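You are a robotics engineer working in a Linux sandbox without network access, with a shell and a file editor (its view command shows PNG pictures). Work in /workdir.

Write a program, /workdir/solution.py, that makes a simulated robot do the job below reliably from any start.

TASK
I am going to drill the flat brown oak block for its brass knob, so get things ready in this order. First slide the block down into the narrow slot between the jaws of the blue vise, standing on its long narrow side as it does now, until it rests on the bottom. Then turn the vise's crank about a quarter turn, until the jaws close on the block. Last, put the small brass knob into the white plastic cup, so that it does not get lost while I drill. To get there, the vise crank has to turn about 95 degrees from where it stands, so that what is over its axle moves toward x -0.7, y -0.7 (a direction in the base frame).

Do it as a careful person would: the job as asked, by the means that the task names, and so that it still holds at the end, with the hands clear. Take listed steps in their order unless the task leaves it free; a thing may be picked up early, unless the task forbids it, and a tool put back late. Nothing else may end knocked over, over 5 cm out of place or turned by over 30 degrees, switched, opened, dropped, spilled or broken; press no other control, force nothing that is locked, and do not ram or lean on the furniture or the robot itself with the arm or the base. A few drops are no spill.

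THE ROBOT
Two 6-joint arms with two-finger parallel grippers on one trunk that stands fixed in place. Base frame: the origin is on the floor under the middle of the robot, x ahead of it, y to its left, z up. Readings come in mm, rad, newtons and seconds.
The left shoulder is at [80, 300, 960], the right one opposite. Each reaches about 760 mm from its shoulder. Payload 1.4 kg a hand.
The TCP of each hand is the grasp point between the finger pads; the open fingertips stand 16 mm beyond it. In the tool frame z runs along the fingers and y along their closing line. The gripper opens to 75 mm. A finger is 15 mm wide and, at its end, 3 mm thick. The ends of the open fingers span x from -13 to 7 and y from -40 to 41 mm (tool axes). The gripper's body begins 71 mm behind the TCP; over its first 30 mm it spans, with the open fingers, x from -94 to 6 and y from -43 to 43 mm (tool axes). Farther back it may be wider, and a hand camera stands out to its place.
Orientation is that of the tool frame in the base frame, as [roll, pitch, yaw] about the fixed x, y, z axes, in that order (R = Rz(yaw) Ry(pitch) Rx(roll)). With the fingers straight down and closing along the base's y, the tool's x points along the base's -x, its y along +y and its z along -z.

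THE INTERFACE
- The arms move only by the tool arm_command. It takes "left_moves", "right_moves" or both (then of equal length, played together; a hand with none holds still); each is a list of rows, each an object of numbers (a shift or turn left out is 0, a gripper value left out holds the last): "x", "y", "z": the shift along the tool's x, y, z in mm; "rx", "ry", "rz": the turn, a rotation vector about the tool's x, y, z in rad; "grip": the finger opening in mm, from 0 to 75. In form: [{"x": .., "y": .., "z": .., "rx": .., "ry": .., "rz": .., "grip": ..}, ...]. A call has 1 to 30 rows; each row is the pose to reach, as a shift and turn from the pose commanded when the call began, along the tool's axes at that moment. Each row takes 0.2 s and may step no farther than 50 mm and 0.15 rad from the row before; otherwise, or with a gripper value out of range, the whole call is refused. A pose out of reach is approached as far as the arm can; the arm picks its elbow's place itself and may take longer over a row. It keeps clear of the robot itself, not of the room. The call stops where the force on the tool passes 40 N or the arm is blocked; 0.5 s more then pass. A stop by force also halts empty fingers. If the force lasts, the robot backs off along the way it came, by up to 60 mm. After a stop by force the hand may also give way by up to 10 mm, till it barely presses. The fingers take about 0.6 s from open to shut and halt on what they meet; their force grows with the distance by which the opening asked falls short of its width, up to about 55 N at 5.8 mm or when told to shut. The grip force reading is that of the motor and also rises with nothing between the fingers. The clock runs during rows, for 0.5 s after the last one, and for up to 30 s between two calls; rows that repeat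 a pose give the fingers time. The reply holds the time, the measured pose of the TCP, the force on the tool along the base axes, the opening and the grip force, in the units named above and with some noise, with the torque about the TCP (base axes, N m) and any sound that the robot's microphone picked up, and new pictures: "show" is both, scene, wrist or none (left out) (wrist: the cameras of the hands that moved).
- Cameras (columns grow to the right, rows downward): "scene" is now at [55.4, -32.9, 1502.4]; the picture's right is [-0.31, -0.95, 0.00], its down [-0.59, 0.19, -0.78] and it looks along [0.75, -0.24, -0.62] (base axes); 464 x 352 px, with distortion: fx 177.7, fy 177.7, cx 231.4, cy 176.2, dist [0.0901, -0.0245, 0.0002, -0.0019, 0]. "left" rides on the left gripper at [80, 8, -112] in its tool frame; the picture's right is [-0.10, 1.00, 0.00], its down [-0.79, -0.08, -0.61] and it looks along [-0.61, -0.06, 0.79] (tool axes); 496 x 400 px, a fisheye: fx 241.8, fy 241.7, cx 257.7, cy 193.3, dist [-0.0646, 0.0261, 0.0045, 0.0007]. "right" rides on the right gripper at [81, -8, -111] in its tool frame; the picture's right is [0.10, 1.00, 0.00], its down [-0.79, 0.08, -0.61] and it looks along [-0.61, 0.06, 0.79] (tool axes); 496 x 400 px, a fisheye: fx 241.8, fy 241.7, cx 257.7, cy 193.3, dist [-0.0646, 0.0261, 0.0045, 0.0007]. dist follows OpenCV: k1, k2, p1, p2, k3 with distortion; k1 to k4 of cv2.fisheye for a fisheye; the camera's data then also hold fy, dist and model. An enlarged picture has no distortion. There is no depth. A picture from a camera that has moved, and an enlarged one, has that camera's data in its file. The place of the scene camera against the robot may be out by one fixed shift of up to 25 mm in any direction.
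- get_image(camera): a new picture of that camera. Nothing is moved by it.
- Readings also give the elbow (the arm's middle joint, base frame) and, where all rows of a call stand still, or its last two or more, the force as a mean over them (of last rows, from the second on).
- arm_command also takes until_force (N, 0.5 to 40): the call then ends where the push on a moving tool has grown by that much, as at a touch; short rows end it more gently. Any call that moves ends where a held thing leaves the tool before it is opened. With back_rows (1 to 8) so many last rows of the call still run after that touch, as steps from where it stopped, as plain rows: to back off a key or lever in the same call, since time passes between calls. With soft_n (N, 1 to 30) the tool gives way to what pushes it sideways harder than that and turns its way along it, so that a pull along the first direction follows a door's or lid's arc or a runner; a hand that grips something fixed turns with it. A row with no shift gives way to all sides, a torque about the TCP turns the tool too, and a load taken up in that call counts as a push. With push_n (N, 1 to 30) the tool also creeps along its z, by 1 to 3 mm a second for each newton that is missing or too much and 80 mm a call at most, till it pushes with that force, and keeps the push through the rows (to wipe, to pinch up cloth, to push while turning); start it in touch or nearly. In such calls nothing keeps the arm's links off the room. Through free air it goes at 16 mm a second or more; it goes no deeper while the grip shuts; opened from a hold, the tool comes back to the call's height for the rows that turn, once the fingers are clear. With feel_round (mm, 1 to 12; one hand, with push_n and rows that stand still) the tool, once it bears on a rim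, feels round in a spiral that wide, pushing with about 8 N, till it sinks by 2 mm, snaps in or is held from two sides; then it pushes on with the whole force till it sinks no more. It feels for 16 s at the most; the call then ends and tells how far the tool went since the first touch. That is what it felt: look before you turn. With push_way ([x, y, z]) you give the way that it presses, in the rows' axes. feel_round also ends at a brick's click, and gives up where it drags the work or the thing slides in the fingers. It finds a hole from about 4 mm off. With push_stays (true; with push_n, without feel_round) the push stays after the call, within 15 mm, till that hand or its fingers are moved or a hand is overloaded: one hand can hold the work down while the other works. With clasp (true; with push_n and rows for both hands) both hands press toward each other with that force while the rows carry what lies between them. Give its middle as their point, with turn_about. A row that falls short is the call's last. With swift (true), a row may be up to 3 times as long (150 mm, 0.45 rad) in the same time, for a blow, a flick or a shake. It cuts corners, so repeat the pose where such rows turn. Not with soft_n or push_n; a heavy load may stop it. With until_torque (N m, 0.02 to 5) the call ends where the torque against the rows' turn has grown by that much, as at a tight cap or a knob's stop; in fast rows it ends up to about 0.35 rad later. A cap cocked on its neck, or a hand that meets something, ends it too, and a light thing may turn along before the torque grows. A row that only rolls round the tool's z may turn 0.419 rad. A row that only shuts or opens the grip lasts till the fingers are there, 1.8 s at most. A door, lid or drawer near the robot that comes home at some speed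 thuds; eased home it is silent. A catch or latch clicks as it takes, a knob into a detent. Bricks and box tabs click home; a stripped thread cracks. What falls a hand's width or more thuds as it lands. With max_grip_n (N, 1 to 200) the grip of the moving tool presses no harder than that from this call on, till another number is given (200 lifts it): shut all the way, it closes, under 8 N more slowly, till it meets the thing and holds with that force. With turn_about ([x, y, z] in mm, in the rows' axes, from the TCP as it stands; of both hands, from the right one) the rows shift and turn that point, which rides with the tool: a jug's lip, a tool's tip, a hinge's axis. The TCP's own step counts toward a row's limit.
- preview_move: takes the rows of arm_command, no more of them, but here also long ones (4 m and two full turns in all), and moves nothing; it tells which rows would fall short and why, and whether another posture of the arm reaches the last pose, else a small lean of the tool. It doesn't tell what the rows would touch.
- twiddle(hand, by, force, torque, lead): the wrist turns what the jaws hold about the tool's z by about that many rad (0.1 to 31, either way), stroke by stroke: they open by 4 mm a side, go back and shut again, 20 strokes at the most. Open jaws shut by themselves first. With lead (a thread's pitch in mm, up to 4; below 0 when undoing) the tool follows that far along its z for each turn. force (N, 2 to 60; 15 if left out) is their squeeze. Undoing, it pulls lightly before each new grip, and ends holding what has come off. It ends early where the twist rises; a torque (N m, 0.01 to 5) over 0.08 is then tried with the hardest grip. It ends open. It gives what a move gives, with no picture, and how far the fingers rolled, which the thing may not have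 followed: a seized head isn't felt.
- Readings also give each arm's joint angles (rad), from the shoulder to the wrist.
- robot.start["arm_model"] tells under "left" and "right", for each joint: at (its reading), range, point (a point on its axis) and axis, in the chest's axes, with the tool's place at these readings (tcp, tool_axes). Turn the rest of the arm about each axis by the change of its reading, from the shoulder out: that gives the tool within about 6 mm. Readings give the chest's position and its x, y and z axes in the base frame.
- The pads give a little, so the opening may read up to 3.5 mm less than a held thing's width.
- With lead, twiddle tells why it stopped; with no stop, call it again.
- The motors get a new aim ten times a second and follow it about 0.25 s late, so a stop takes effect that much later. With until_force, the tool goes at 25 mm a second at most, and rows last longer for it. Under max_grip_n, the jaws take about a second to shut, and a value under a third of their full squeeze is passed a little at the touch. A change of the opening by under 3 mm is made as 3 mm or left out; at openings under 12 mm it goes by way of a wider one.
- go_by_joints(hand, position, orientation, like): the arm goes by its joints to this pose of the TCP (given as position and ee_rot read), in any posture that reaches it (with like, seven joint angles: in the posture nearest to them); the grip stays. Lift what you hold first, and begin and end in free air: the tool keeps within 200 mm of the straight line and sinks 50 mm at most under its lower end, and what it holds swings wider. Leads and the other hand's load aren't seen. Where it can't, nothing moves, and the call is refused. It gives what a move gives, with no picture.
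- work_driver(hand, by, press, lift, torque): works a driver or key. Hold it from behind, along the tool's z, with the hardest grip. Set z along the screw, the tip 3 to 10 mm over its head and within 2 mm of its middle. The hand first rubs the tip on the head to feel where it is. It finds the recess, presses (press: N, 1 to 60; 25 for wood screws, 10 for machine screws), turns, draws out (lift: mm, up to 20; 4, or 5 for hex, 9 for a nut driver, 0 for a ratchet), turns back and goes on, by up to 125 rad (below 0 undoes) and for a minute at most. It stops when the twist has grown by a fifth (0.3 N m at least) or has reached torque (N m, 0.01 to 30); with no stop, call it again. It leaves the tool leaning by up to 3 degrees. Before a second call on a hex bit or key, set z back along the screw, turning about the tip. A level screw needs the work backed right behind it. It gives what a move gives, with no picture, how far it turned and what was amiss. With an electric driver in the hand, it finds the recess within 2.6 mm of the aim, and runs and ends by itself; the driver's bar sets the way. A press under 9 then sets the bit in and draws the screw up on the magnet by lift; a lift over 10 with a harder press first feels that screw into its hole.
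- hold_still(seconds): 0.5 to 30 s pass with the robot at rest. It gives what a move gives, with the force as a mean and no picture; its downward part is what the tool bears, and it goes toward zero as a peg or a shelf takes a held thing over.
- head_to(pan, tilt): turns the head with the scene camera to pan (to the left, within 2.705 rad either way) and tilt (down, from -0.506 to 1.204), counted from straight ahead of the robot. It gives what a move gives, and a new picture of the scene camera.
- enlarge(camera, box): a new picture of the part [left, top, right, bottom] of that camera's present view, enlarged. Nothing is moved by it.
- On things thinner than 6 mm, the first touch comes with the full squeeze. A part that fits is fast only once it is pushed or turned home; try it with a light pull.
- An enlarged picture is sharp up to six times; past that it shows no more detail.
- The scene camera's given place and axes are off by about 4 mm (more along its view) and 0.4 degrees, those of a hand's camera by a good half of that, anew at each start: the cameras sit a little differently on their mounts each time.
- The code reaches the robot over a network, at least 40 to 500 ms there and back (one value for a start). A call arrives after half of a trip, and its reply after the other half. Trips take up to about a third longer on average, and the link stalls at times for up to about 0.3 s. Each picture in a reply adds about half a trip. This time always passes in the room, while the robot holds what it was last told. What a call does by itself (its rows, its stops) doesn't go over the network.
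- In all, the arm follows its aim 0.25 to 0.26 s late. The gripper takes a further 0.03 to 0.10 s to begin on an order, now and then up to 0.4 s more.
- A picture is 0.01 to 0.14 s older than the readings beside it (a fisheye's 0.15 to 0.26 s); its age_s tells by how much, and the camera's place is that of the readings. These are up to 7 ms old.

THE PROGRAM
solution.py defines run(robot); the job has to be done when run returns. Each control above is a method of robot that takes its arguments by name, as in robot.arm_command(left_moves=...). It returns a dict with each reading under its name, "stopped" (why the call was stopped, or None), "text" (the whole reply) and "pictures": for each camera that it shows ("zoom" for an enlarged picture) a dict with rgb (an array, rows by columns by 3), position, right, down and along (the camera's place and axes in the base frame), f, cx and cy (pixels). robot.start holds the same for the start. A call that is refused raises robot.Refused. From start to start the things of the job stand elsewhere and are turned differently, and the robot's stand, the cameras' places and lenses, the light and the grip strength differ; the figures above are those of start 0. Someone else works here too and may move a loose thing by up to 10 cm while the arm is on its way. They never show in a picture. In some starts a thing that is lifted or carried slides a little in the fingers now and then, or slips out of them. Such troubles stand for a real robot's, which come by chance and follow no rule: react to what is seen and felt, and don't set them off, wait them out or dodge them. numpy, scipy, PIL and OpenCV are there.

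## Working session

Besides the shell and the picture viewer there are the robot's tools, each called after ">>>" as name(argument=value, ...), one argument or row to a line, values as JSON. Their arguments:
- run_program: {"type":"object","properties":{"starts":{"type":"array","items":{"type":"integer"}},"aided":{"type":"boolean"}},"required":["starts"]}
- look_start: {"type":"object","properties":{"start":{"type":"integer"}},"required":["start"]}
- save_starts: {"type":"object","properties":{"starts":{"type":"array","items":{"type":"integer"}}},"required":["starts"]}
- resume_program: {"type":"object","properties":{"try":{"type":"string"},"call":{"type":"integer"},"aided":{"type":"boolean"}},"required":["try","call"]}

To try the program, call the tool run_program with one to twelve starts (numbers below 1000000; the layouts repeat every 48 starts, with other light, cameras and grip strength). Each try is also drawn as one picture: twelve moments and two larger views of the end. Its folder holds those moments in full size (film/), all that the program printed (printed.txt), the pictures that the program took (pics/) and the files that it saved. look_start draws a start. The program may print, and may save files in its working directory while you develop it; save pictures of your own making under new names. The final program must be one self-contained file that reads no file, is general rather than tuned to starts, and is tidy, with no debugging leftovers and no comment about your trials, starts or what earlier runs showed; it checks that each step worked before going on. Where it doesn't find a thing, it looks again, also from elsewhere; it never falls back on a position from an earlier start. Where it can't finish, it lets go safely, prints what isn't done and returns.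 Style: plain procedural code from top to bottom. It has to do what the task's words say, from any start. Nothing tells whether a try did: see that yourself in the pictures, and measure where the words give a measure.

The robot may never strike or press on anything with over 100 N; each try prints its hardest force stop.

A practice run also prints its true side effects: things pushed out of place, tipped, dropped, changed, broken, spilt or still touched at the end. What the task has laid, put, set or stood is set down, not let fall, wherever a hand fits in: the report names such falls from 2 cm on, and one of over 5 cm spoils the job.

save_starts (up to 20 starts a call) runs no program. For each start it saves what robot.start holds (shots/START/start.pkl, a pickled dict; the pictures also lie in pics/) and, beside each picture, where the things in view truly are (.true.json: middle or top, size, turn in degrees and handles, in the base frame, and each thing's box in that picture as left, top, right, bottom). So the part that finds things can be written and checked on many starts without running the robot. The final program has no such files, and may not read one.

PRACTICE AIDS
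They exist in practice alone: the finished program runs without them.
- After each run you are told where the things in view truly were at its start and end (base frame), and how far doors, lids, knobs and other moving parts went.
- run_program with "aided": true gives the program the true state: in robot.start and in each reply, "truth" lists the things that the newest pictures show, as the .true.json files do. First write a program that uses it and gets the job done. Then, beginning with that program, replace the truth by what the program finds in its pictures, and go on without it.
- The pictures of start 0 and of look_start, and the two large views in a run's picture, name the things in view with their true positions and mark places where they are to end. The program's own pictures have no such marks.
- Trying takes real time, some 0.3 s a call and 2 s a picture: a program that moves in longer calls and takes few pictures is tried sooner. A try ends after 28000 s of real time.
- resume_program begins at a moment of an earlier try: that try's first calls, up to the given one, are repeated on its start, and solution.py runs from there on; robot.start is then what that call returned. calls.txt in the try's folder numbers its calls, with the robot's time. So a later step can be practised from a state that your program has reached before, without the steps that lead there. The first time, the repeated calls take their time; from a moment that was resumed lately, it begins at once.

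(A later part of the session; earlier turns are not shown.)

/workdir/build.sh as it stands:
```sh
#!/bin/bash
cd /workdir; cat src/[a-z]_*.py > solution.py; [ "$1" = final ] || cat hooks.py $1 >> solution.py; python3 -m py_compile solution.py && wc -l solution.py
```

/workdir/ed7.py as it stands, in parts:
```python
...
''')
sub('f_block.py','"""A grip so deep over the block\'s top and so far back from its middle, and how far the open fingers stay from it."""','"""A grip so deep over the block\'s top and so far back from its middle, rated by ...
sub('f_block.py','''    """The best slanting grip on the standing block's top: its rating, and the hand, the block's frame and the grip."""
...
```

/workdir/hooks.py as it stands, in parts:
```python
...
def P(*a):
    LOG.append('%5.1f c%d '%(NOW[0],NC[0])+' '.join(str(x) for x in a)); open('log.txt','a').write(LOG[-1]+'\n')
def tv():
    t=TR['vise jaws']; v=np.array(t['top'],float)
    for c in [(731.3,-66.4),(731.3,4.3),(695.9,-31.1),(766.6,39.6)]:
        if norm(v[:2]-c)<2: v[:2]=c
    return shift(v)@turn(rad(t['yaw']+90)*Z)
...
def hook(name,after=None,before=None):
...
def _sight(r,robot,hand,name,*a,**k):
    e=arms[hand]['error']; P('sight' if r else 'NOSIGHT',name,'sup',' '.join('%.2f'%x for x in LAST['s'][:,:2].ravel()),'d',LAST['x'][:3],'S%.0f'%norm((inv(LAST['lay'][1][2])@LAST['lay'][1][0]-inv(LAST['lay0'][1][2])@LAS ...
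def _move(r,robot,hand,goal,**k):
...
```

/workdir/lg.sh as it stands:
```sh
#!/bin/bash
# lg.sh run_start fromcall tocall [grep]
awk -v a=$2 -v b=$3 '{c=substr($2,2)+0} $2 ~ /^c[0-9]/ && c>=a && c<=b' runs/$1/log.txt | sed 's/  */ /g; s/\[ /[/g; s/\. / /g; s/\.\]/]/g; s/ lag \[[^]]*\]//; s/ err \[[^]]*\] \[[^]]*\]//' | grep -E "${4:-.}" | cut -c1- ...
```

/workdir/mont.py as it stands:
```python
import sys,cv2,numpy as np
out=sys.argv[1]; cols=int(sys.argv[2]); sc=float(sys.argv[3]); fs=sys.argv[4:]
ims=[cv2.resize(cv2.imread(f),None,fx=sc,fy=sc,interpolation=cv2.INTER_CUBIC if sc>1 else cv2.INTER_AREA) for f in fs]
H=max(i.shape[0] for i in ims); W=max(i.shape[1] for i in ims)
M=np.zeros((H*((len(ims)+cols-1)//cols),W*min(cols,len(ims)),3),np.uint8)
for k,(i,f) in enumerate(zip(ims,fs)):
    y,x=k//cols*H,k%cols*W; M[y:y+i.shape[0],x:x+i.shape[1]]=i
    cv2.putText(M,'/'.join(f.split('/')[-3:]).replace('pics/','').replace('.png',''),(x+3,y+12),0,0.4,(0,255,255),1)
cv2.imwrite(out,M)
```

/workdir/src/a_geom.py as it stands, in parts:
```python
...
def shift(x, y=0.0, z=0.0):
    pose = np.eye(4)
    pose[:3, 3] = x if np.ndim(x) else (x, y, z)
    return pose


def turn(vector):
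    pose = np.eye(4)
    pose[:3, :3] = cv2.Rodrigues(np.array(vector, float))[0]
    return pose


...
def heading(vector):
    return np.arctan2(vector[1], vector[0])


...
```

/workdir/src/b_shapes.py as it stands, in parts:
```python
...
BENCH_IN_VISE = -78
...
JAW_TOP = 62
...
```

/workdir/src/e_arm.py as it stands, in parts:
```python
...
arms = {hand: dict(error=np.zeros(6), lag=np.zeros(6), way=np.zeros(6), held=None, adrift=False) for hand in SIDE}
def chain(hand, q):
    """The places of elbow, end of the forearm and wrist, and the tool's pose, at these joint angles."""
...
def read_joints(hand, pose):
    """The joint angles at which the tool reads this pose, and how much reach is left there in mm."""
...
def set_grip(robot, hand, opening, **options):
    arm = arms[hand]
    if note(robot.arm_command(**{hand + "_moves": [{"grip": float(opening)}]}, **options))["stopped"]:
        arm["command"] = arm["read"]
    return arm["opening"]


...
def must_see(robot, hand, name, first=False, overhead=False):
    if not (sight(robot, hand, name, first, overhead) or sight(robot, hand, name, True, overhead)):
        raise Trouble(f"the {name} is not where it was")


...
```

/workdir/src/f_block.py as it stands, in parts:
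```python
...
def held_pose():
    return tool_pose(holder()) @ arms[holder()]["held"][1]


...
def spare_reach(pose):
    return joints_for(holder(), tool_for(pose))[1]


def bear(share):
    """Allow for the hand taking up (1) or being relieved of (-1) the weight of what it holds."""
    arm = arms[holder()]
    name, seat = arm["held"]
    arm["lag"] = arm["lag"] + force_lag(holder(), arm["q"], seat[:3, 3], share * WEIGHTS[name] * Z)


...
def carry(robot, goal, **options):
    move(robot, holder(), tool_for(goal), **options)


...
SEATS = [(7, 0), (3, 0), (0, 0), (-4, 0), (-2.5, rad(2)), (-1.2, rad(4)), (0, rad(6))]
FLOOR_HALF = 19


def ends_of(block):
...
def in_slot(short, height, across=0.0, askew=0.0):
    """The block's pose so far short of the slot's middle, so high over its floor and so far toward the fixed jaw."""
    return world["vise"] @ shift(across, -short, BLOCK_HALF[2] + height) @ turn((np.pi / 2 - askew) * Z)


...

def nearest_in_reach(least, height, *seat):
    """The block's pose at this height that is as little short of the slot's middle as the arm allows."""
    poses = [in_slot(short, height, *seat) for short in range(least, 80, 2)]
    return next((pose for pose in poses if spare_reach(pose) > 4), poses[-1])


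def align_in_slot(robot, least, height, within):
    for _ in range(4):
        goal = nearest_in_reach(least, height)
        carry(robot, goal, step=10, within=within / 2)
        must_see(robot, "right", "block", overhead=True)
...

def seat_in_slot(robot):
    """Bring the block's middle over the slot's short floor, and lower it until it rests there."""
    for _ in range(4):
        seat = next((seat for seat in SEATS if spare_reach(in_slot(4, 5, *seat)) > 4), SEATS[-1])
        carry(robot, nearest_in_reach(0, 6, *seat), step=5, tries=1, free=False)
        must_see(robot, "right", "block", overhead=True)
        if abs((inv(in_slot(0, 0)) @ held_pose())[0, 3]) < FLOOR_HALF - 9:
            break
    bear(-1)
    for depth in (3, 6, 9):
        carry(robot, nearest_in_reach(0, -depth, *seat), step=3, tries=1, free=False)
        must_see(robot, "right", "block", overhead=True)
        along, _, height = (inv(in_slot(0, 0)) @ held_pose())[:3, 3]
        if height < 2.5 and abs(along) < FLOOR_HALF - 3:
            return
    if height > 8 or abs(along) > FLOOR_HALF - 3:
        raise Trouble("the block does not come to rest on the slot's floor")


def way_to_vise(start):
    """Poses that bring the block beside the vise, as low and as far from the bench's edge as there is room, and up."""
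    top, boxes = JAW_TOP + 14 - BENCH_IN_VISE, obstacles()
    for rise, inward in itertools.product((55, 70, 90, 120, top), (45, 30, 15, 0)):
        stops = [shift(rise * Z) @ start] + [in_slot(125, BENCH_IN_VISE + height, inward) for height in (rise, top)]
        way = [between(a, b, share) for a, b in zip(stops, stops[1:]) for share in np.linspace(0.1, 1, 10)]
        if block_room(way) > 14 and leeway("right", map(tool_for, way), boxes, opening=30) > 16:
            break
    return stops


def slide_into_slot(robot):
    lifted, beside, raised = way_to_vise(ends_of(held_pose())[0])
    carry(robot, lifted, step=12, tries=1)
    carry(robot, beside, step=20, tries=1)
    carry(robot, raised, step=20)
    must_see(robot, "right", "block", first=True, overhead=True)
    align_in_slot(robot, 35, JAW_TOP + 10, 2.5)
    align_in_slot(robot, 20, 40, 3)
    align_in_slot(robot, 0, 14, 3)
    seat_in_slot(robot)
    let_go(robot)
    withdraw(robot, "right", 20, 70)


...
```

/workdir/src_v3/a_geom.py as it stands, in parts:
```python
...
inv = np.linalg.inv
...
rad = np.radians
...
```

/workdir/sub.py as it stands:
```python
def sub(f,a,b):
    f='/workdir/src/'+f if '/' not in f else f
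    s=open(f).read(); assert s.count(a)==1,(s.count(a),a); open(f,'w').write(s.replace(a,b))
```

View /workdir/runs/060_start47/film.png

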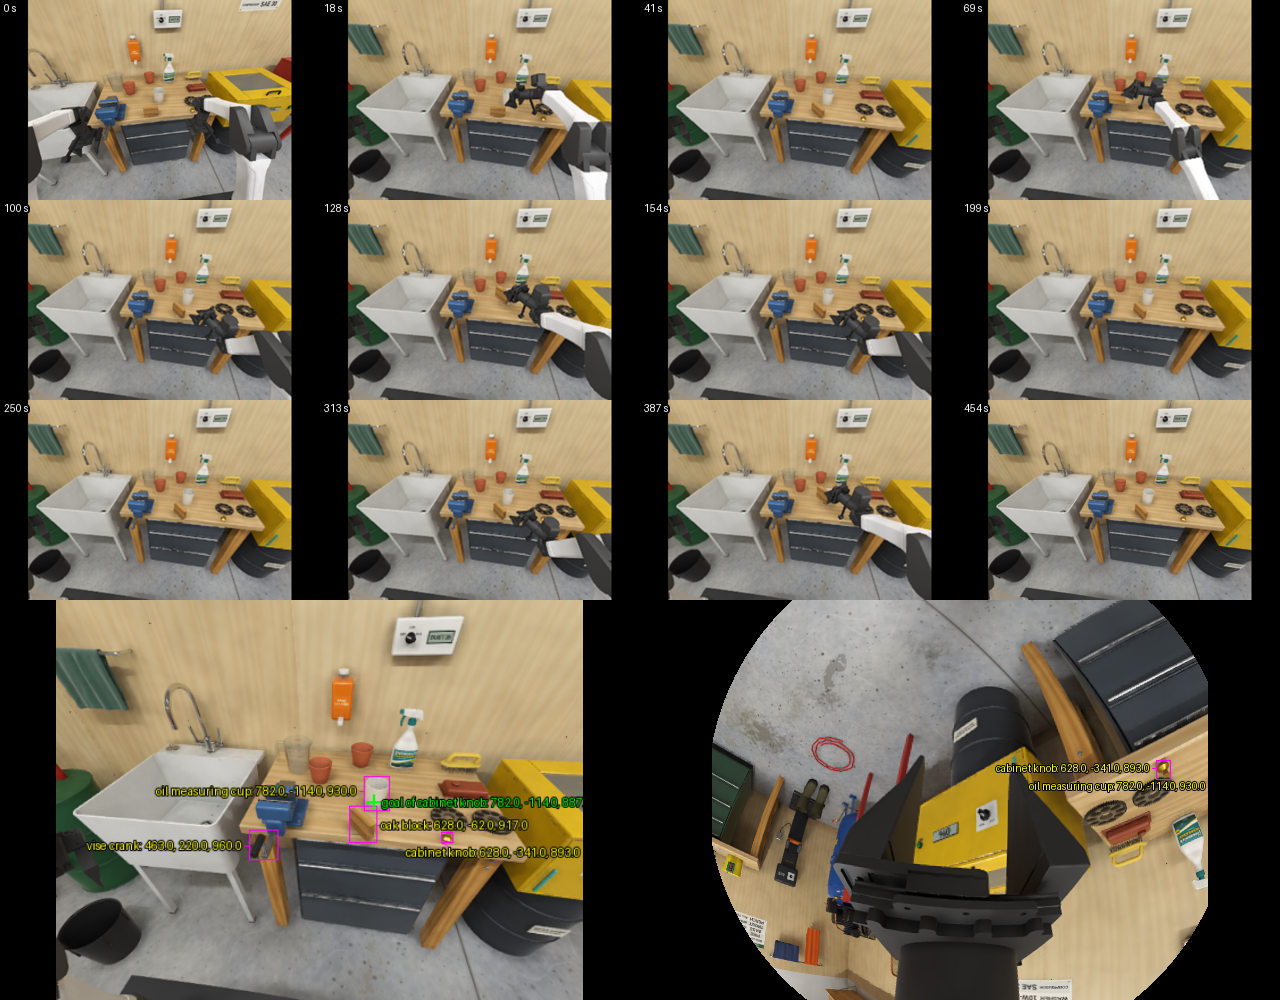

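```bash
cd /workdir; rm -rf src_v4; cp -r src src_v4; cat > ed10.py <<'EOF'
from sub import sub
sub('f_block.py','''def nearest_in_reach(least, height, *seat):
    """The block's pose at this height that is as little short of the slot's middle as the arm allows."""
    poses = [in_slot(short, height, *seat) for short in range(least, 80, 2)]
    return next((pose for pose in poses if spare_reach(pose) > 4), poses[-1])


def align_in_slot(robot, least, height, within):
    for _ in range(4):
        goal = nearest_in_reach(least, height)
''','''def first_in_reach(poses):
    return next((pose for pose in poses if spare_reach(pose) > 4), poses[-1])


def nearest_in_reach(least, height, play):
    """The block's pose that is as little short of the slot's middle as the arm allows, askew if that leaves play."""
    poses = []
    for short, askew in itertools.product(range(least, 96, 2), rad(range(13))):
        between_jaws = min(105 - short, 100)
        if SLOT_PLAY - between_jaws * askew >= play:
            poses.append(in_slot(short, height, (between_jaws / 2 - 50) * askew, askew))
    return first_in_reach(poses)


def off_seat():
    """How far the held block is beyond the slot's middle, and how high over its floor."""
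    return (inv(in_slot(0, 0)) @ held_pose())[(0, 2), 3]


def align_in_slot(robot, least, height, play, within):
    for _ in range(4):
        goal = nearest_in_reach(least, height, play)
''')
sub('f_block.py','''def seat_in_slot(robot):
    """Bring the block's middle over the slot's short floor, and lower it until it rests there."""
    for _ in range(4):
        seat = next((seat for seat in SEATS if spare_reach(in_slot(4, 5, *seat)) > 4), SEATS[-1])
        carry(robot, nearest_in_reach(0, 6, *seat), step=5, tries=1, free=False)
        must_see(robot, "right", "block", overhead=True)
        if abs((inv(in_slot(0, 0)) @ held_pose())[0, 3]) < FLOOR_HALF - 9:
            break
    bear(-1)
    for depth in (3, 6, 9):
        carry(robot, nearest_in_reach(0, -depth, *seat), step=3, tries=1, free=False)
        must_see(robot, "right", "block", overhead=True)
        along, _, height = (inv(in_slot(0, 0)) @ held_pose())[:3, 3]
''','''def swivel_along(robot):
    """For an arm that is too short: ease the grip, so that the hand swivels on the block as the jaws guide it on."""
    arm = arms["right"]
    carry(robot, nearest_in_reach(0, 6, 2), step=5, tries=1, free=False)
    set_grip(robot, "right", 0, max_grip_n=8)
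    unhindered = arm["lag"]
    for _ in range(9):
        goal = in_slot(max(-off_seat()[0] - 15, 0), 6, *SEATS[-1])
        for _ in range(6):
            if spare_reach(goal) < 6:
                arm["held"] = "block", turn(-rad(1) * X) @ arm["held"][1]
        carry(robot, goal, step=4, tries=1)
        must_see(robot, "right", "block", overhead=True)
        if off_seat()[0] > 11 - FLOOR_HALF:
            break
    arm["lag"] = unhindered


def seat_in_slot(robot):
    """Bring the block's middle over the slot's short floor, and lower it until it rests there."""
    if spare_reach(in_slot(8, 6, *SEATS[-1])) < 4:
        swivel_along(robot)
    for _ in range(4):
        seat = next((seat for seat in SEATS if spare_reach(in_slot(4, 5, *seat)) > 4), SEATS[-1])
        carry(robot, first_in_reach([in_slot(short, 6, *seat) for short in range(20)]), step=5, tries=1, free=False)
        must_see(robot, "right", "block", overhead=True)
        if abs(off_seat()[0]) < FLOOR_HALF - 9:
            break
    bear(-1)
    for depth in (3, 6, 9):
        goal = first_in_reach([in_slot(short, -depth, *seat) for short in range(20)])
        carry(robot, goal, step=3, tries=1, free=False)
        must_see(robot, "right", "block", overhead=True)
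        along, height = off_seat()
''')
sub('f_block.py','''    for rise, inward in itertools.product((55, 70, 90, 120, top), (45, 30, 15, 0)):
        stops = [shift(rise * Z) @ start] + [in_slot(125, BENCH_IN_VISE + height, inward) for height in (rise, top)]
''','''    for rise, inward, askew in itertools.product((55, 70, 90, 120, top), (45, 30, 15, 0), rad((0, 10, 20))):
        stops = [shift(rise * Z) @ start] + [in_slot(125, BENCH_IN_VISE + up, inward, askew) for up in (rise, top)]
''')
sub('f_block.py','''    align_in_slot(robot, 35, JAW_TOP + 10, 2.5)
    align_in_slot(robot, 20, 40, 3)
    align_in_slot(robot, 0, 14, 3)
''','''    align_in_slot(robot, 35, JAW_TOP + 10, play=10, within=2.5)
    align_in_slot(robot, 20, 40, play=8, within=3)
    align_in_slot(robot, 0, 14, play=6, within=3)
''')
sub('f_block.py','FLOOR_HALF = 19\n','FLOOR_HALF = 19\nSLOT_PLAY = 12\n')
EOF
python3 ed10.py; cat >> hooks.py <<'EOF'
hook('swivel_along',lambda r,robot:P('SWIVELLED'),lambda robot:P('SWIVEL spare %.1f'%spare_reach(in_slot(8,6,*SEATS[-1]))))
EOF
sed -i "s/(695.9,-31.1),(766.6,39.6)\]:/(695.9,-31.1),(766.6,39.6),(564,270),(614,220)]:/" hooks.py
sed -i "s/,belief(name),'KNOB '+belief('knob') if name=='cup' else '')/,belief(name),'KNOB '+belief('knob') if name=='cup' else 'op %.1f'%arms[hand]['opening'])/" hooks.py
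./build.sh; grep -n "op %" hooks.py | cut -c1-60
```

```text
1690 solution.py
62:    e=arms[hand]['error']; P('sight' if r else 'NOSIGHT',
```

>>> run_program(
  starts=[47,95,143],
  aided=true,
)

```text
start 47: the program ran to its end; ended at 207 s after 161 calls; force stops 0; side effects: none; picture: runs/068_start47/film.png
truly, at the start (base frame, mm): oak block middle [628.0, -39.0, 917.0], turned -89.0 degrees; vise jaws top [614.0, 220.0, 958.0], turned -90.0 degrees; vise crank middle [463.0, 220.0, 960.0], turned to 0.0 degrees (shut 0.0, open 360.0); cabinet knob middle [628.0, -341.0, 893.0], turned 175.0 degrees; oil measuring cup middle [782.0, -114.0, 930.0], turned 56.0 degrees; vise jaw middle [569.0, 220.0, 968.0], slid to 0.0 (shut 0.0, open 42.0); drive sprocket middle [730.0, -374.0, 886.0], turned 90.0 degrees; sponge middle [784.0, 271.0, 896.0]; drive sprocket middle [730.0, -514.0, 886.0], turned 90.0 degrees
truly, at the end (base frame, mm): oak block middle [614.0, 214.0, 995.0], turned -96.0 degrees; vise crank middle [465.0, 190.0, 926.0], turned to 97.8 degrees (shut 0.0, open 360.0); cabinet knob middle [804.0, -108.0, 897.0], turned -175.0 degrees; oil measuring cup middle [787.0, -113.0, 930.0], turned 56.0 degrees
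truly, parts that move: vise crank turns from 0 (shut) to 360 (open) degrees: 0 at the start, -0.2 to 97.8 on the way, 97.8 at the end; vise jaw slides from 0 (shut) to 42 (open) mm: 0 at the start, 0 to 1.2 on the way, 1.2 at the end; rag cabinet top drawer slides from 0 (shut) to 392 (open) mm: -0 at the start, -0 to -0 on the way, -0 at the end; spray bottle trigger turns from 0 (shut) to 20 (open) degrees: -0 at the start, -0 to -0 on the way, -0 at the end
 91.2 c85 SLIP block 34.2 s after grip [-1.3 -5.8 62.2] yaw -2.3 tilt 3.1 | true [ 0. -6. 37.] yaw -7 tilt 0
Trouble: the block has slipped out of the fingers
Done.
t 206 calls 161  91.2 c85 STOP row 7 (right hand): the held thing left the tool; the comman

start 95: the program ran to its end; ended at 313 s after 259 calls; force stops 0; side effects: none; picture: runs/068_start95/film.png
truly, at the start (base frame, mm): oak block middle [628.0, -39.0, 917.0], turned -89.0 degrees; vise jaws top [614.0, 220.0, 958.0], turned -90.0 degrees; vise crank middle [463.0, 220.0, 960.0], turned to 0.0 degrees (shut 0.0, open 360.0); cabinet knob middle [628.0, -341.0, 893.0], turned 175.0 degrees; oil measuring cup middle [782.0, -114.0, 930.0], turned 56.0 degrees; vise jaw middle [569.0, 220.0, 968.0], slid to 0.0 (shut 0.0, open 42.0); drive sprocket middle [730.0, -374.0, 886.0], turned 90.0 degrees; sponge middle [784.0, 271.0, 896.0]; drive sprocket middle [730.0, -514.0, 886.0], turned 90.0 degrees
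truly, at the end (base frame, mm): oak block middle [614.0, 213.0, 995.0], turned 84.0 degrees; vise crank middle [465.0, 190.0, 927.0], turned to 96.1 degrees (shut 0.0, open 360.0); cabinet knob middle [799.0, -111.0, 897.0], turned -175.0 degrees; oil measuring cup middle [787.0, -113.0, 930.0], turned 56.0 degrees
truly, parts that move: vise crank turns from 0 (shut) to 360 (open) degrees: 0 at the start, -1.6 to 96.2 on the way, 96.1 at the end; vise jaw slides from 0 (shut) to 42 (open) mm: 0 at the start, 0 to 1.3 on the way, 1.3 at the end; rag cabinet top drawer slides from 0 (shut) to 392 (open) mm: -0 at the start, -0 to -0 on the way, -0 at the end; spray bottle trigger turns from 0 (shut) to 20 (open) degrees: -0 at the start, -0 to -0 on the way, -0 at the end
Trouble: a pose is out of the arm's reach
 97.8 c92 SLIP block 43.7 s after grip [ -3.4 -28.4 136.6] yaw -7.5 tilt 3.0 | true [  3. -43.  33.] yaw -1 tilt 16
While clearing the hands: the block has slipped out of the fingers
Done.
t 312 calls 259  97.8 c92 STOP row 6 (right hand): the held thing left the tool; the comman

start 143: the program ran to its end; ended at 205 s after 163 calls; force stops 0; side effects: none; picture: runs/068_start143/film.png
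truly, at the start (base frame, mm): oak block middle [628.0, -39.0, 917.0], turned -89.0 degrees; vise jaws top [614.0, 220.0, 958.0], turned -90.0 degrees; vise crank middle [463.0, 220.0, 960.0], turned to 0.0 degrees (shut 0.0, open 360.0); cabinet knob middle [628.0, -341.0, 893.0], turned 175.0 degrees; oil measuring cup middle [782.0, -114.0, 930.0], turned 56.0 degrees; vise jaw middle [569.0, 220.0, 968.0], slid to 0.0 (shut 0.0, open 42.0); drive sprocket middle [730.0, -374.0, 886.0], turned 90.0 degrees; sponge middle [784.0, 271.0, 896.0]; drive sprocket middle [730.0, -514.0, 886.0], turned 90.0 degrees
truly, at the end (base frame, mm): oak block middle [613.0, 212.0, 995.0], turned -91.0 degrees; vise crank middle [465.0, 190.0, 926.0], turned to 97.9 degrees (shut 0.0, open 360.0); cabinet knob middle [803.0, -110.0, 897.0], turned -177.0 degrees; oil measuring cup middle [787.0, -113.0, 930.0], turned 56.0 degrees
truly, parts that move: vise crank turns from 0 (shut) to 360 (open) degrees: 0 at the start, -0.2 to 97.9 on the way, 97.9 at the end; vise jaw slides from 0 (shut) to 42 (open) mm: 0 at the start, 0 to 1.2 on the way, 1.2 at the end; rag cabinet top drawer slides from 0 (shut) to 392 (open) mm: -0 at the start, -0 to -0 on the way, -0 at the end; spray bottle trigger turns from 0 (shut) to 20 (open) degrees: -0 at the start, -0 to -0 on the way, -0 at the end
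 90.7 c86 SLIP block 35.9 s after grip [ 2.3 -9.6 57.7] yaw -4.0 tilt 3.6 | true [-1. -8. 37.] yaw -2 tilt 0
Trouble: the block has slipped out of the fingers
Done.
t 205 calls 163  90.7 c86 STOP row 7 (right hand): the held thing left the tool; the comman
```

```bash
cd /workdir; for s in 47 95 143; do echo == $s; ./lg.sh 068_start$s 50 94 | sed -n '/WAY/,$p' | head -60; done
```

```text
== 47
 57.0 c51 WAY [34.6 -262.2 -41.9] -> [45 -125 29.5]
 59.0 c52 move [4 -292 59] miss [0.7 -0.2 -6.8] 0.7 F [3 -0 -5]
 61.1 c53 move [30 -165 60] miss [-1.8 -1 10 ] 1.0 F [-12 -5 -2]
 63.5 c55 move [30 -165 144] miss [-1.5 -1.1 7.8] 0.3 F [-10 -3 -4]
 63.5 c57 sight block sup 0.87 0.82 0.98 0.80 d [1.7 3 -2.8] S1 [46.2 -122.4 124.9] yaw -19.5 tilt 1.5 | true [45 -124 126] yaw -20 tilt 2 op 29.5
 67.4 c59 move [-6 -122 139] miss [0.5 0.4 -3.6] 0.6 F [-3 -2 -2]
 67.4 c61 sight block sup 0.83 0.75 0.98 0.80 d [0.4 -1.5 1.8] S2 [0.4 -80.4 108.8] yaw -3.9 tilt 0.8 | true [-1 -82 109] yaw -5 tilt 1 op 29.5
 69.9 c63 move [-8 -119 140] miss [0.6 0.1 2.3] 0.5 F [-10 -5 -4]
 69.9 c65 sight block sup 0.80 0.70 0.98 0.79 d [1 -0.5 -1 ] S7 [-1.1 -75.4 115.2] yaw -4.4 tilt 0.4 | true [-3 -77 117] yaw -5 tilt 1 op 29.5
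 73.2 c67 move [-7 -102 102] miss [0.7 0.2 0.2] 0.2 F [-8 -3 -2]
 73.2 c69 sight block sup 0.76 0.68 0.98 0.79 d [-2.4 0.5 0.5] S6 [-2.9 -59.1 75.1] yaw -3.2 tilt 0.5 | true [-3 -60 75] yaw -4 tilt 0 op 29.5
 76.1 c71 move [-8 -83 82] miss [0.4 0.7 -1.8] 0.5 F [-10 -6 -1]
 76.1 c73 sight block sup 0.78 0.83 0.99 0.80 d [0.2 -1 -0.8] S0 [-1.4 -42.4 49.6] yaw -4.1 tilt 0.3 | true [-1 -43 50] yaw -6 tilt 1 op 29.5
 76.1 c73 SWIVEL spare -8.0
 78.3 c74 move [-9 -67 74] miss [-0.8 -0.8 -3.8] 0.6 F [9 3 -2]
 79.2 c75 grip 0 -> 30.1
 81.6 c76 move [-7 -52 74] miss [-2.2 -4.4 -3.2] 1.7 F [0 -2 -3]
 81.6 c78 sight block sup 0.81 0.80 0.96 0.84 d [0.8 -0.4 -1.6] S3 [-1.7 -18.3 38.2] yaw -5.2 tilt 0.5 | true [-1 -19 38] yaw -8 tilt 1 op 31.3
 84.7 c79 move [-8 -42 75] miss [-0.6 -0.8 0 ] 0.8 F [-0 -3 -2]
 84.7 c81 sight block sup 0.88 0.85 0.99 0.84 d [0.5 -0 -1.2] S6 [-0.5 -9.7 38.9] yaw -5.9 tilt 3.8 | true [0 -10 40] yaw -7 tilt 4 op 34.4
 87.2 c82 move [-7 -36 76] miss [0.2 1.8 0.2] 0.6 F [-10 -9 -2]
 87.2 c84 sight block sup 0.75 0.84 0.98 0.86 d [-1.7 2.2 0.7] S4 [0.1 2.2 39 ] yaw -6.8 tilt 5.3 | true [0 3 40] yaw -7 tilt 5 op 35.5
 87.2 c84 SWIVELLED
 91.2 c85 STOP stopped in row 7 (right hand): the held thing left the tool; the commanded pose is now the measured one
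 91.2 c85 SLIP block 34.2 s after grip [-1.3 -5.8 62.2] yaw -2.3 tilt 3.1 | true [0 -6 37] yaw -7 tilt 0
 91.2 c85 TROUBLE in move the block has slipped out of the fingers
 92.4 c86 grip 50 -> 50.2
101.2 c88 travel right 28 room 58 58 341
101.2 c89 inslot True 0.99 [1.8 -4.7 34.8] yaw -6.1 tilt 0.0 | true [0 -6 37] yaw -7 tilt 0
101.2 c90 crank angle 0.5 true 0.0 jaw -0.0
103.1 c91 grip 60 -> 59.9
108.9 c92 travel left 25 room 280 48 55
108.9 c93 sight crank sup 0.99 0.90 d [18.3 12.2 -8.8] S34 angle -0.1 true 0.0 jaw -0.0 op 59.9
110.4 c94 move [-246 5 52] miss [0.4 -0 1.2] 0.3 F [-2 3 -2]
== 95
== 143
 54.8 c53 WAY [32.4 -258.7 -40.3] -> [45 -125 29.5]
 56.7 c54 move [2 -289 59] miss [0.7 0 -8.4] 0.9 F [-0 -0 -4]
 58.9 c55 move [30 -165 59] miss [-0.1 -0.9 9 ] 1.1 F [-14 -4 0]
 61.2 c57 move [30 -165 143] miss [-1.1 -0.5 5.6] 0.2 F [13 4 -0]
 61.2 c59 sight block sup 0.92 0.80 0.99 0.83 d [4.4 3.5 -3.4] S1 [47.6 -121.9 117.9] yaw -20.0 tilt 0.7 | true [46 -123 120] yaw -20 tilt 1 op 29.4
 65.2 c61 move [-6 -119 139] miss [-0.4 0.8 -0.3] 0.4 F [7 3 1]
 65.2 c63 sight block sup 0.94 0.80 0.97 0.82 d [-0.4 0.4 2 ] S1 [-2.7 -75.9 113.4] yaw -3.5 tilt 1.2 | true [-4 -77 115] yaw -4 tilt 2 op 29.4
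 68.2 c65 move [-5 -99 108] miss [0.5 0.7 -1.6] 0.2 F [10 4 -2]
 68.2 c67 sight block sup 0.88 0.48 0.99 0.81 d [-1.3 -1 -1 ] S1 [-2.6 -58 74.8] yaw -3.6 tilt 0.5 | true [-2 -58 75] yaw -4 tilt 0 op 29.4
 71.0 c69 move [-6 -83 83] miss [0.8 0.5 -6.3] 0.3 F [11 5 -2]
 71.0 c71 sight block sup 0.80 0.58 0.99 0.85 d [0.2 -0.4 -1.7] S0 [0.3 -41.7 44.6] yaw -5.2 tilt 0.2 | true [0 -42 46] yaw -6 tilt 0 op 29.4
 71.0 c71 SWIVEL spare -8.1
 73.0 c72 move [-7 -67 74] miss [0 -1.5 8.5] 0.5 F [8 3 -1]
 74.4 c73 grip 0 -> 29.8
 76.7 c74 move [-5 -53 74] miss [-1.8 -3.9 4.5] 1.3 F [8 2 -1]
 76.7 c76 sight block sup 0.82 0.81 0.99 0.86 d [1.5 -0.4 -1.6] S6 [-1.5 -20.4 42.9] yaw -6.1 tilt 5.8 | true [-1 -20 44] yaw -8 tilt 7 op 31.0
 79.9 c77 move [-5 -45 74] miss [-1.7 0.1 10.1] 0.9 F [-8 -6 -1]
 79.9 c79 sight block sup 0.80 0.81 0.99 0.85 d [1.4 -1.2 -0.1] S11 [-0.8 -13.7 44.8] yaw -5.8 tilt 10.4 | true [-1 -14 46] yaw -7 tilt 11 op 31.9
 83.5 c80 move [-5 -39 76] miss [-0.6 -2.2 8.2] 1.5 F [-8 -6 0]
 83.5 c82 sight block sup 0.85 0.81 0.99 0.90 d [-0.1 -1 0.5] S11 [-0.5 -10.3 44.4] yaw -5.5 tilt 10.3 | true [-1 -10 45] yaw -6 tilt 11 op 34.0
 87.5 c83 move [-4 -39 76] miss [0.6 -5.4 13.8] 2.4 F [0 -3 1]
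 87.5 c85 sight block sup 0.73 0.68 0.95 0.93 d [0.3 -0.7 -1.5] S13 [-0.9 -10.6 45.7] yaw -4.0 tilt 10.9 | true [0 -10 47] yaw -4 tilt 13 op 37.4
 90.7 c86 STOP stopped in row 7 (right hand): the held thing left the tool; the commanded pose is now the measured one
 90.7 c86 SLIP block 35.9 s after grip [2.3 -9.6 57.7] yaw -4.0 tilt 3.6 | true [-1 -8 37] yaw -2 tilt 0
 90.7 c86 TROUBLE in move the block has slipped out of the fingers
 91.7 c87 grip 50 -> 50.2
102.8 c90 travel right 37 room 15 15 335
102.8 c91 inslot True 1.00 [-0.5 -7.8 36.2] yaw -0.5 tilt 0.0 | true [-1 -8 37] yaw -1 tilt 0
102.8 c92 crank angle 0.7 true 0.0 jaw -0.0
104.6 c93 grip 60 -> 60.0
110.9 c94 travel left 28 room 271 47 55
```

```bash
cd /workdir; cat lg.sh | tail -1; ./lg.sh 068_start95 48 96 | cut -c1-175; ls runs/068_start47 | head -80 | tr '\n' ' '
```

```text
awk -v a=$2 -v b=$3 '{c=substr($2,2)+0} $2 ~ /^c[0-9]/ && c>=a && c<=b' runs/$1/log.txt | sed 's/  */ /g; s/\[ /[/g; s/\. / /g; s/\.\]/]/g; s/ lag \[[^]]*\]//; s/ err \[[^]]*\] \[[^]]*\]//' | grep -E "${4:-.}" | cut -c1-170
 52.2 c48 sight block sup 0.91 0.84 d [0.7 -1.3 -0.2] S1 [35.1 -259.4 -41.7] yaw -45.7 tilt 0.0 | true [33 -258 -41] yaw -45 tilt 0 op 57.7
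 54.1 c49 grip 0 -> 29.7
 54.1 c49 WAY [35.8 -260.1 -41.7] -> [45 -125 29.5]
 56.0 c50 move [5 -290 60] miss [2 0.6 -7.7] 1.0 F [-1 -1 -5]
 58.1 c51 move [30 -165 61] miss [-0.6 1.3 9.4] 1.0 F [-13 -6 -2]
 60.6 c53 move [30 -165 145] miss [2 -2.4 -2.3] 0.5 F [10 5 -2]
 60.6 c55 sight block sup 0.91 0.78 0.99 0.84 d [-1.8 5 -5.5] S1 [46.8 -121.8 111.4] yaw -19.5 tilt 1.1 | true [47 -123 112] yaw -20 tilt 1 op 29.7
 64.5 c57 move [-6 -120 140] miss [-0.6 0.2 3.6] 0.6 F [-6 -3 -3]
 64.5 c59 sight block sup 0.87 0.84 0.98 0.81 d [-0.2 -3.1 1.5] S1 [-1.1 -80 117.2] yaw -3.9 tilt 1.5 | true [-1 -81 118] yaw -4 tilt 1 op 29.7
 67.7 c61 move [-6 -100 108] miss [0.7 0.1 -0.7] 0.2 F [2 0 -1]
 67.7 c63 sight block sup 0.74 0.71 0.97 0.84 d [0.2 0 -0.7] S1 [-0.8 -57.8 76.1] yaw -3.8 tilt 0.6 | true [-1 -58 77] yaw -4 tilt 1 op 29.7
 70.8 c65 move [-7 -82 83] miss [1.2 -1.3 7.4] 0.4 F [-12 -6 -1]
 70.8 c67 sight block sup 0.70 0.78 0.99 0.83 d [0.8 -0.3 -0.2] S0 [0.6 -41.8 59.1] yaw -4.3 tilt 0.5 | true [0 -42 60] yaw -6 tilt 1 op 29.7
 73.4 c69 move [-8 -79 83] miss [0.8 0.4 -10.8] 1.4 F [-0 -0 -3]
 73.4 c71 sight block sup 0.92 0.86 0.99 0.86 d [1.5 0.8 -1.4] S2 [-2.5 -36.4 40.2] yaw -5.3 tilt 2.7 | true [-3 -37 41] yaw -6 tilt 2 op 29.7
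 73.4 c71 SWIVEL spare -4.5
 75.3 c72 move [-7 -66 73] miss [-3.1 -2.1 23.8] 1.9 F [-7 -5 -1]
 76.2 c73 grip 0 -> 29.7
 78.8 c74 move [-6 -51 73] miss [-5 -2.3 20.3] 2.1 F [8 2 -1]
 78.8 c76 sight block sup 0.70 0.76 0.97 0.84 d [1.6 -2.3 -0.2] S11 [-1.5 -20.4 57 ] yaw -4.7 tilt 5.9 | true [-1 -21 58] yaw -8 tilt 8 op 31.1
 81.5 c77 move [-7 -44 77] miss [-0.5 -1.7 11.2] 1.7 F [-13 -8 -1]
 81.5 c79 sight block sup 0.76 0.77 0.92 0.89 d [0.5 -0.7 1 ] S7 [-0.7 -12.5 50.6] yaw -5.2 tilt 7.3 | true [0 -13 51] yaw -7 tilt 9 op 31.8
 85.1 c80 move [-6 -38 77] miss [-1.5 -0.7 5.5] 1.5 F [-4 -5 1]
 85.1 c82 sight block sup 0.78 0.81 0.99 0.90 d [0.6 -0.2 -0.4] S8 [0 -7.1 43.6] yaw -6.3 tilt 7.3 | true [0 -7 44] yaw -7 tilt 7 op 33.9
 85.1 c82 SWIVELLED
 88.1 c83 move [-6 -46 77] miss [-1.8 -0.1 12.1] 1.0 F [10 6 -3]
 88.1 c85 sight block sup 0.67 0.79 0.95 0.91 d [0 0.9 -1.3] S5 [-0.5 -9.9 47.6] yaw -5.5 tilt 5.4 | true [0 -10 48] yaw -7 tilt 6 op 33.9
 91.0 c86 move [-6 -56 70] miss [-1.1 0.9 11.2] 1.1 F [3 1 2]
 91.0 c88 sight block sup 0.68 0.79 0.98 0.92 d [-0.8 0.5 0.8] S3 [-1 -17.3 43.7] yaw -6.6 tilt 4.6 | true [-1 -17 44] yaw -7 tilt 5 op 33.6
 94.0 c89 move [-6 -59 67] miss [-4.9 -3.5 10.1] 1.1 F [-3 -3 7]
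 94.0 c91 sight block sup 0.71 0.79 0.99 0.92 d [0.9 -0.4 1.7] S6 [-1.1 -25.1 39.6] yaw -7.7 tilt 2.9 | true [-1 -25 41] yaw -8 tilt 4 op 32.5
 94.0 c91 TROUBLE in move a pose is out of the arm's reach
 97.8 c92 STOP stopped in row 6 (right hand): the held thing left the tool; the commanded pose is now the measured one
 97.8 c92 SLIP block 43.7 s after grip [-3.4 -28.4 136.6] yaw -7.5 tilt 3.0 | true [3 -43 33] yaw -1 tilt 16
 97.8 c92 TROUBLE in move the block has slipped out of the fingers
 98.8 c93 grip 50 -> 49.7
107.5 c95 travel right 28 room 52 52 337
107.5 c96 inslot False 0.00 [-3.4 -28.4 136.6] yaw -7.5 tilt 3.0 | true [13 -189 -41] yaw 7 tilt 180
calls.txt film film.png fol.txt log.txt o018_block0.png o020_block0.png o024_block0.png o029_block0.png o029_block1.png o044_block0.png o046_block0.png o050_block0.png o057_block0.png o057_block1.png o061_block0.png o061_block1.png o065_block0.png o065_block1.png o069_block0.png o069_block1.png o073_block0.png o073_block1.png o078_block0.png o078_block1.png o081_block0.png o081_block1.png o084_block0.png o084_block1.png o093_crank0.png o095_crank0.png o099_crank0.png o117_crank0.png o134_knob0.png o136_knob0.png o138_knob0.png o140_knob0.png o142_knob0.png o147_cup0.png o150_cup0.png pics printed.txt solution.py 
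```

```bash
cd /workdir; cat > t32.py <<'EOF'
from lib import *
import sys
for r,a,b in [('068_start47',70,86),('068_start143',68,86),('068_start95',64,92)]:
    F=np.loadtxt(f'runs/{r}/fol.txt'); print(r)
    for f in F:
        if a<=f[0]<=b and f[1]<0:
            cmd,q=f[10:16],f[16:22]; p=chain('right',q)[1]; pc=chain('right',cmd)[1]
            print(int(f[0]),'head %.1f cmd %.1f'%(np.degrees(heading(p[:3,2])),np.degrees(heading(pc[:3,2]))),p[:3,3],'spare %.1f'%read_joints('right',p)[1],'q',(q*1000).round(),'cmd-q',((cmd-q)*1000).round(),'way',f[22:28].round(1))
EOF
python3 t32.py; grep -E " c(73|78|81|84) sight" runs/068_start47/log.txt | cut -c1-150; python3 mont.py m.png 4 0.8 runs/068_start47/o073_block0.png runs/068_start47/o078_block0.png runs/068_start47/o081_block0.png runs/068_start47/o084_block0.png runs/068_start47/o073_block1.png runs/068_start47/o078_block1.png runs/068_start47/o081_block1.png runs/068_start47/o084_block1.png
```

```text
068_start47
70 head 81.8 cmd 81.4 [ 609.3  145.2 1046.3] spare 5.0 q [ 483. 1248.  520. -403.  637.  211.] cmd-q [  1.  11. -19. -29.  12.   1.] way [ 1.  1.  1. -1.  1. -1.]
71 head 81.7 cmd 81.2 [ 610.6  145.9 1042.9] spare 3.7 q [ 483. 1271.  480. -375.  637.  213.] cmd-q [  1.  -8.   3. -46.  16.   0.] way [ 0.9  1.  -0.8  0.5  1.  -0.8]
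74 head 79.2 cmd 78.3 [ 607.7  162.  1032.7] spare 6.2 q [ 517. 1250.  550. -396.  712.  173.] cmd-q [  2. -16. -17. -13.  23.   2.] way [ 1. -1.  1.  1.  1. -1.]
76 head 75.5 cmd 73.3 [ 608.4  172.4 1032.6] spare 7.6 q [ 543. 1229.  585. -391.  801.  169.] cmd-q [ 12. -18. -18.  -9.  55. -14.] way [ 1.  -1.   0.2  1.   1.  -1. ]
79 head 71.2 cmd 68.4 [ 609.2  186.3 1037. ] spare 6.3 q [ 578. 1227.  553. -326.  909.  147.] cmd-q [ 14. -13. -19. -24.  67.  -3.] way [ 1.  -0.4 -1.   1.   1.  -1. ]
82 head 69.4 cmd 66.9 [ 610.1  195.3 1039.2] spare 6.2 q [ 595. 1253.  550. -414.  963.  192.] cmd-q [  9.  -5.   9. -55.  56.  11.] way [ 1.   1.   0.9 -1.   1.   1. ]
068_start143
68 head 82.1 cmd 81.8 [ 610.5  142.  1040.2] spare 5.0 q [ 475. 1265.  518. -431.  625.  253.] cmd-q [  4.  -6.  -2. -33.  13.  -6.] way [ 1.   1.   0.7 -1.   1.  -1. ]
69 head 82.0 cmd 82.3 [ 610.9  142.6 1036.6] spare 5.4 q [ 476. 1267.  529. -445.  627.  246.] cmd-q [  3. -12. -26. -22.   5.  -3.] way [ 1.   0.7 -0.7 -1.   0.1 -1. ]
72 head 80.4 cmd 80.2 [ 608.2  156.9 1043.7] spare 3.9 q [ 504. 1274.  485. -396.  682.  227.] cmd-q [  5.  -9.  -1. -31.  14.  -5.] way [ 1.  1. -1.  1.  1. -1.]
74 head 76.4 cmd 75.2 [ 608.4  168.7 1038.8] spare 7.4 q [ 534. 1230.  579. -415.  780.  199.] cmd-q [ 11. -12. -30.   1.  36.  -4.] way [ 1.  -1.   1.   0.9  1.  -1. ]
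77 head 74.7 cmd 72.9 [ 609.2  180.  1045.3] spare 6.0 q [ 553. 1286.  545. -562.  843.  288.] cmd-q [ 11.   6. -11. -36.  49.   4.] way [ 1.  1. -1. -1.  1.  1.]
80 head 70.5 cmd 68.4 [ 610.6  184.  1044.9] spare 6.7 q [ 574. 1372.  562. -874.  979.  415.] cmd-q [ 14.  11.  -9. -16.  51.   3.] way [ 1.  1. -1. -1.  1.  1.]
83 head 60.2 cmd 59.0 [ 612.4  181.3 1049.5] spare 7.0 q [  611.  1443.   569. -1103.  1215.   489.] cmd-q [ 17.  24. -14.  13.  28. -13.] way [ 1.  1. -1. -1.  1.  1.]
068_start95
64 head 81.8 cmd 81.7 [ 610.4  140.8 1040.7] spare 6.7 q [ 475. 1239.  562. -440.  628.  222.] cmd-q [  4.  10. -40.  -8.  10.  -6.] way [ 1.   1.   0.9 -1.   1.  -1. ]
65 head 81.9 cmd 82.0 [ 611.6  141.4 1050.7] spare 3.6 q [ 475. 1262.  478. -382.  627.  218.] cmd-q [  6.   6. -18. -25.   8.  -2.] way [ 1.   1.  -1.   1.   0.4 -1. ]
68 head 81.3 cmd 81.3 [ 609.5  147.3 1032.1] spare 6.4 q [ 487. 1251.  555. -417.  646.  204.] cmd-q [  4. -29.  -1. -30.  11.  -1.] way [ 1. -1.  1. -1.  1. -1.]
69 head 81.2 cmd 81.0 [ 609.9  145.9 1032.5] spare 6.4 q [ 485. 1246.  555. -400.  646.  204.] cmd-q [  2. -44.   2. -36.  13.   0.] way [ 0.3 -1.   1.   0.5  1.  -0.7]
72 head 81.0 cmd 80.7 [ 607.   155.4 1058.3] spare 4.2 q [ 503. 1251.  497. -421.  674.  197.] cmd-q [  5.   6. -13. -38.  17.  -7.] way [ 1.  1. -1. -1.  1. -1.]
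74 head 76.7 cmd 75.5 [ 606.2  169.9 1054.2] spare 7.9 q [ 538. 1210.  590. -449.  782.  182.] cmd-q [  7.  -3. -17.  -4.  31. -19.] way [ 1.  -0.1  1.   1.   1.  -1. ]
77 head 75.4 cmd 73.4 [ 608.6  179.7 1048.5] spare 5.7 q [ 552. 1297.  539. -606.  836.  288.] cmd-q [ 11.   3.   6. -26.  49.  -8.] way [ 1.  1. -1. -1.  1.  1.]
80 head 71.3 cmd 69.1 [ 609.   186.3 1041.8] spare 7.8 q [ 576. 1347.  588. -834.  958.  375.] cmd-q [ 10.  22. -23.   0.  45.   5.] way [ 1.  1. -1. -1.  1.  1.]
83 head 70.7 cmd 70.8 [ 608.8  179.2 1049.4] spare 4.6 q [ 571. 1431.  506. -976. 1002.  476.] cmd-q [  0.  -2. -21. -52.  23.  13.] way [-0.6  1.  -1.  -1.   1.   1. ]
86 head 69.5 cmd 69.1 [ 608.8  169.1 1043.9] spare 4.8 q [  564.  1473.   513. -1105.  1042.   529.] cmd-q [ -1.  20. -24. -29.  17.  17.] way [-1.  1. -1. -1.  1.  1.]
89 head 69.2 cmd 66.1 [ 606.3  160.4 1038.8] spare 0.2 q [  559.  1625.   302. -1143.  1079.   604.] cmd-q [ 1. 27. 58. 32.  5. -9.] way [-1.  1. -1. -1.  1.  1.]
 76.1 c73 sight block sup 0.78 0.83 0.99 0.80 d [ 0.2 -1.  -0.8] S0 err [10.2 -3.1 -3.4] [-1.  -4.   1.3] [ -1.4 -42.4  49.6] yaw -4.1 tilt 0.3 | true
 81.6 c78 sight block sup 0.81 0.80 0.96 0.84 d [ 0.8 -0.4 -1.6] S3 err [10.9 -3.4 -5. ] [-0.9 -3.8  1.4] [ -1.7 -18.3  38.2] yaw -5.2 tilt 0.5 | true
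 84.7 c81 sight block sup 0.88 0.85 0.99 0.84 d [ 0.5 -0.  -1.2] S6 err [11.4 -3.5 -6.2] [-0.9 -3.5  1.3] [-0.5 -9.7 38.9] yaw -5.9 tilt 3.8 | true [ 
 87.2 c84 sight block sup 0.75 0.84 0.98 0.86 d [-1.7  2.2  0.7] S4 err [ 9.8 -1.3 -5.6] [-1.2 -3.5  0.9] [ 0.1  2.2 39. ] yaw -6.8 tilt 5.3 | true [ 
```

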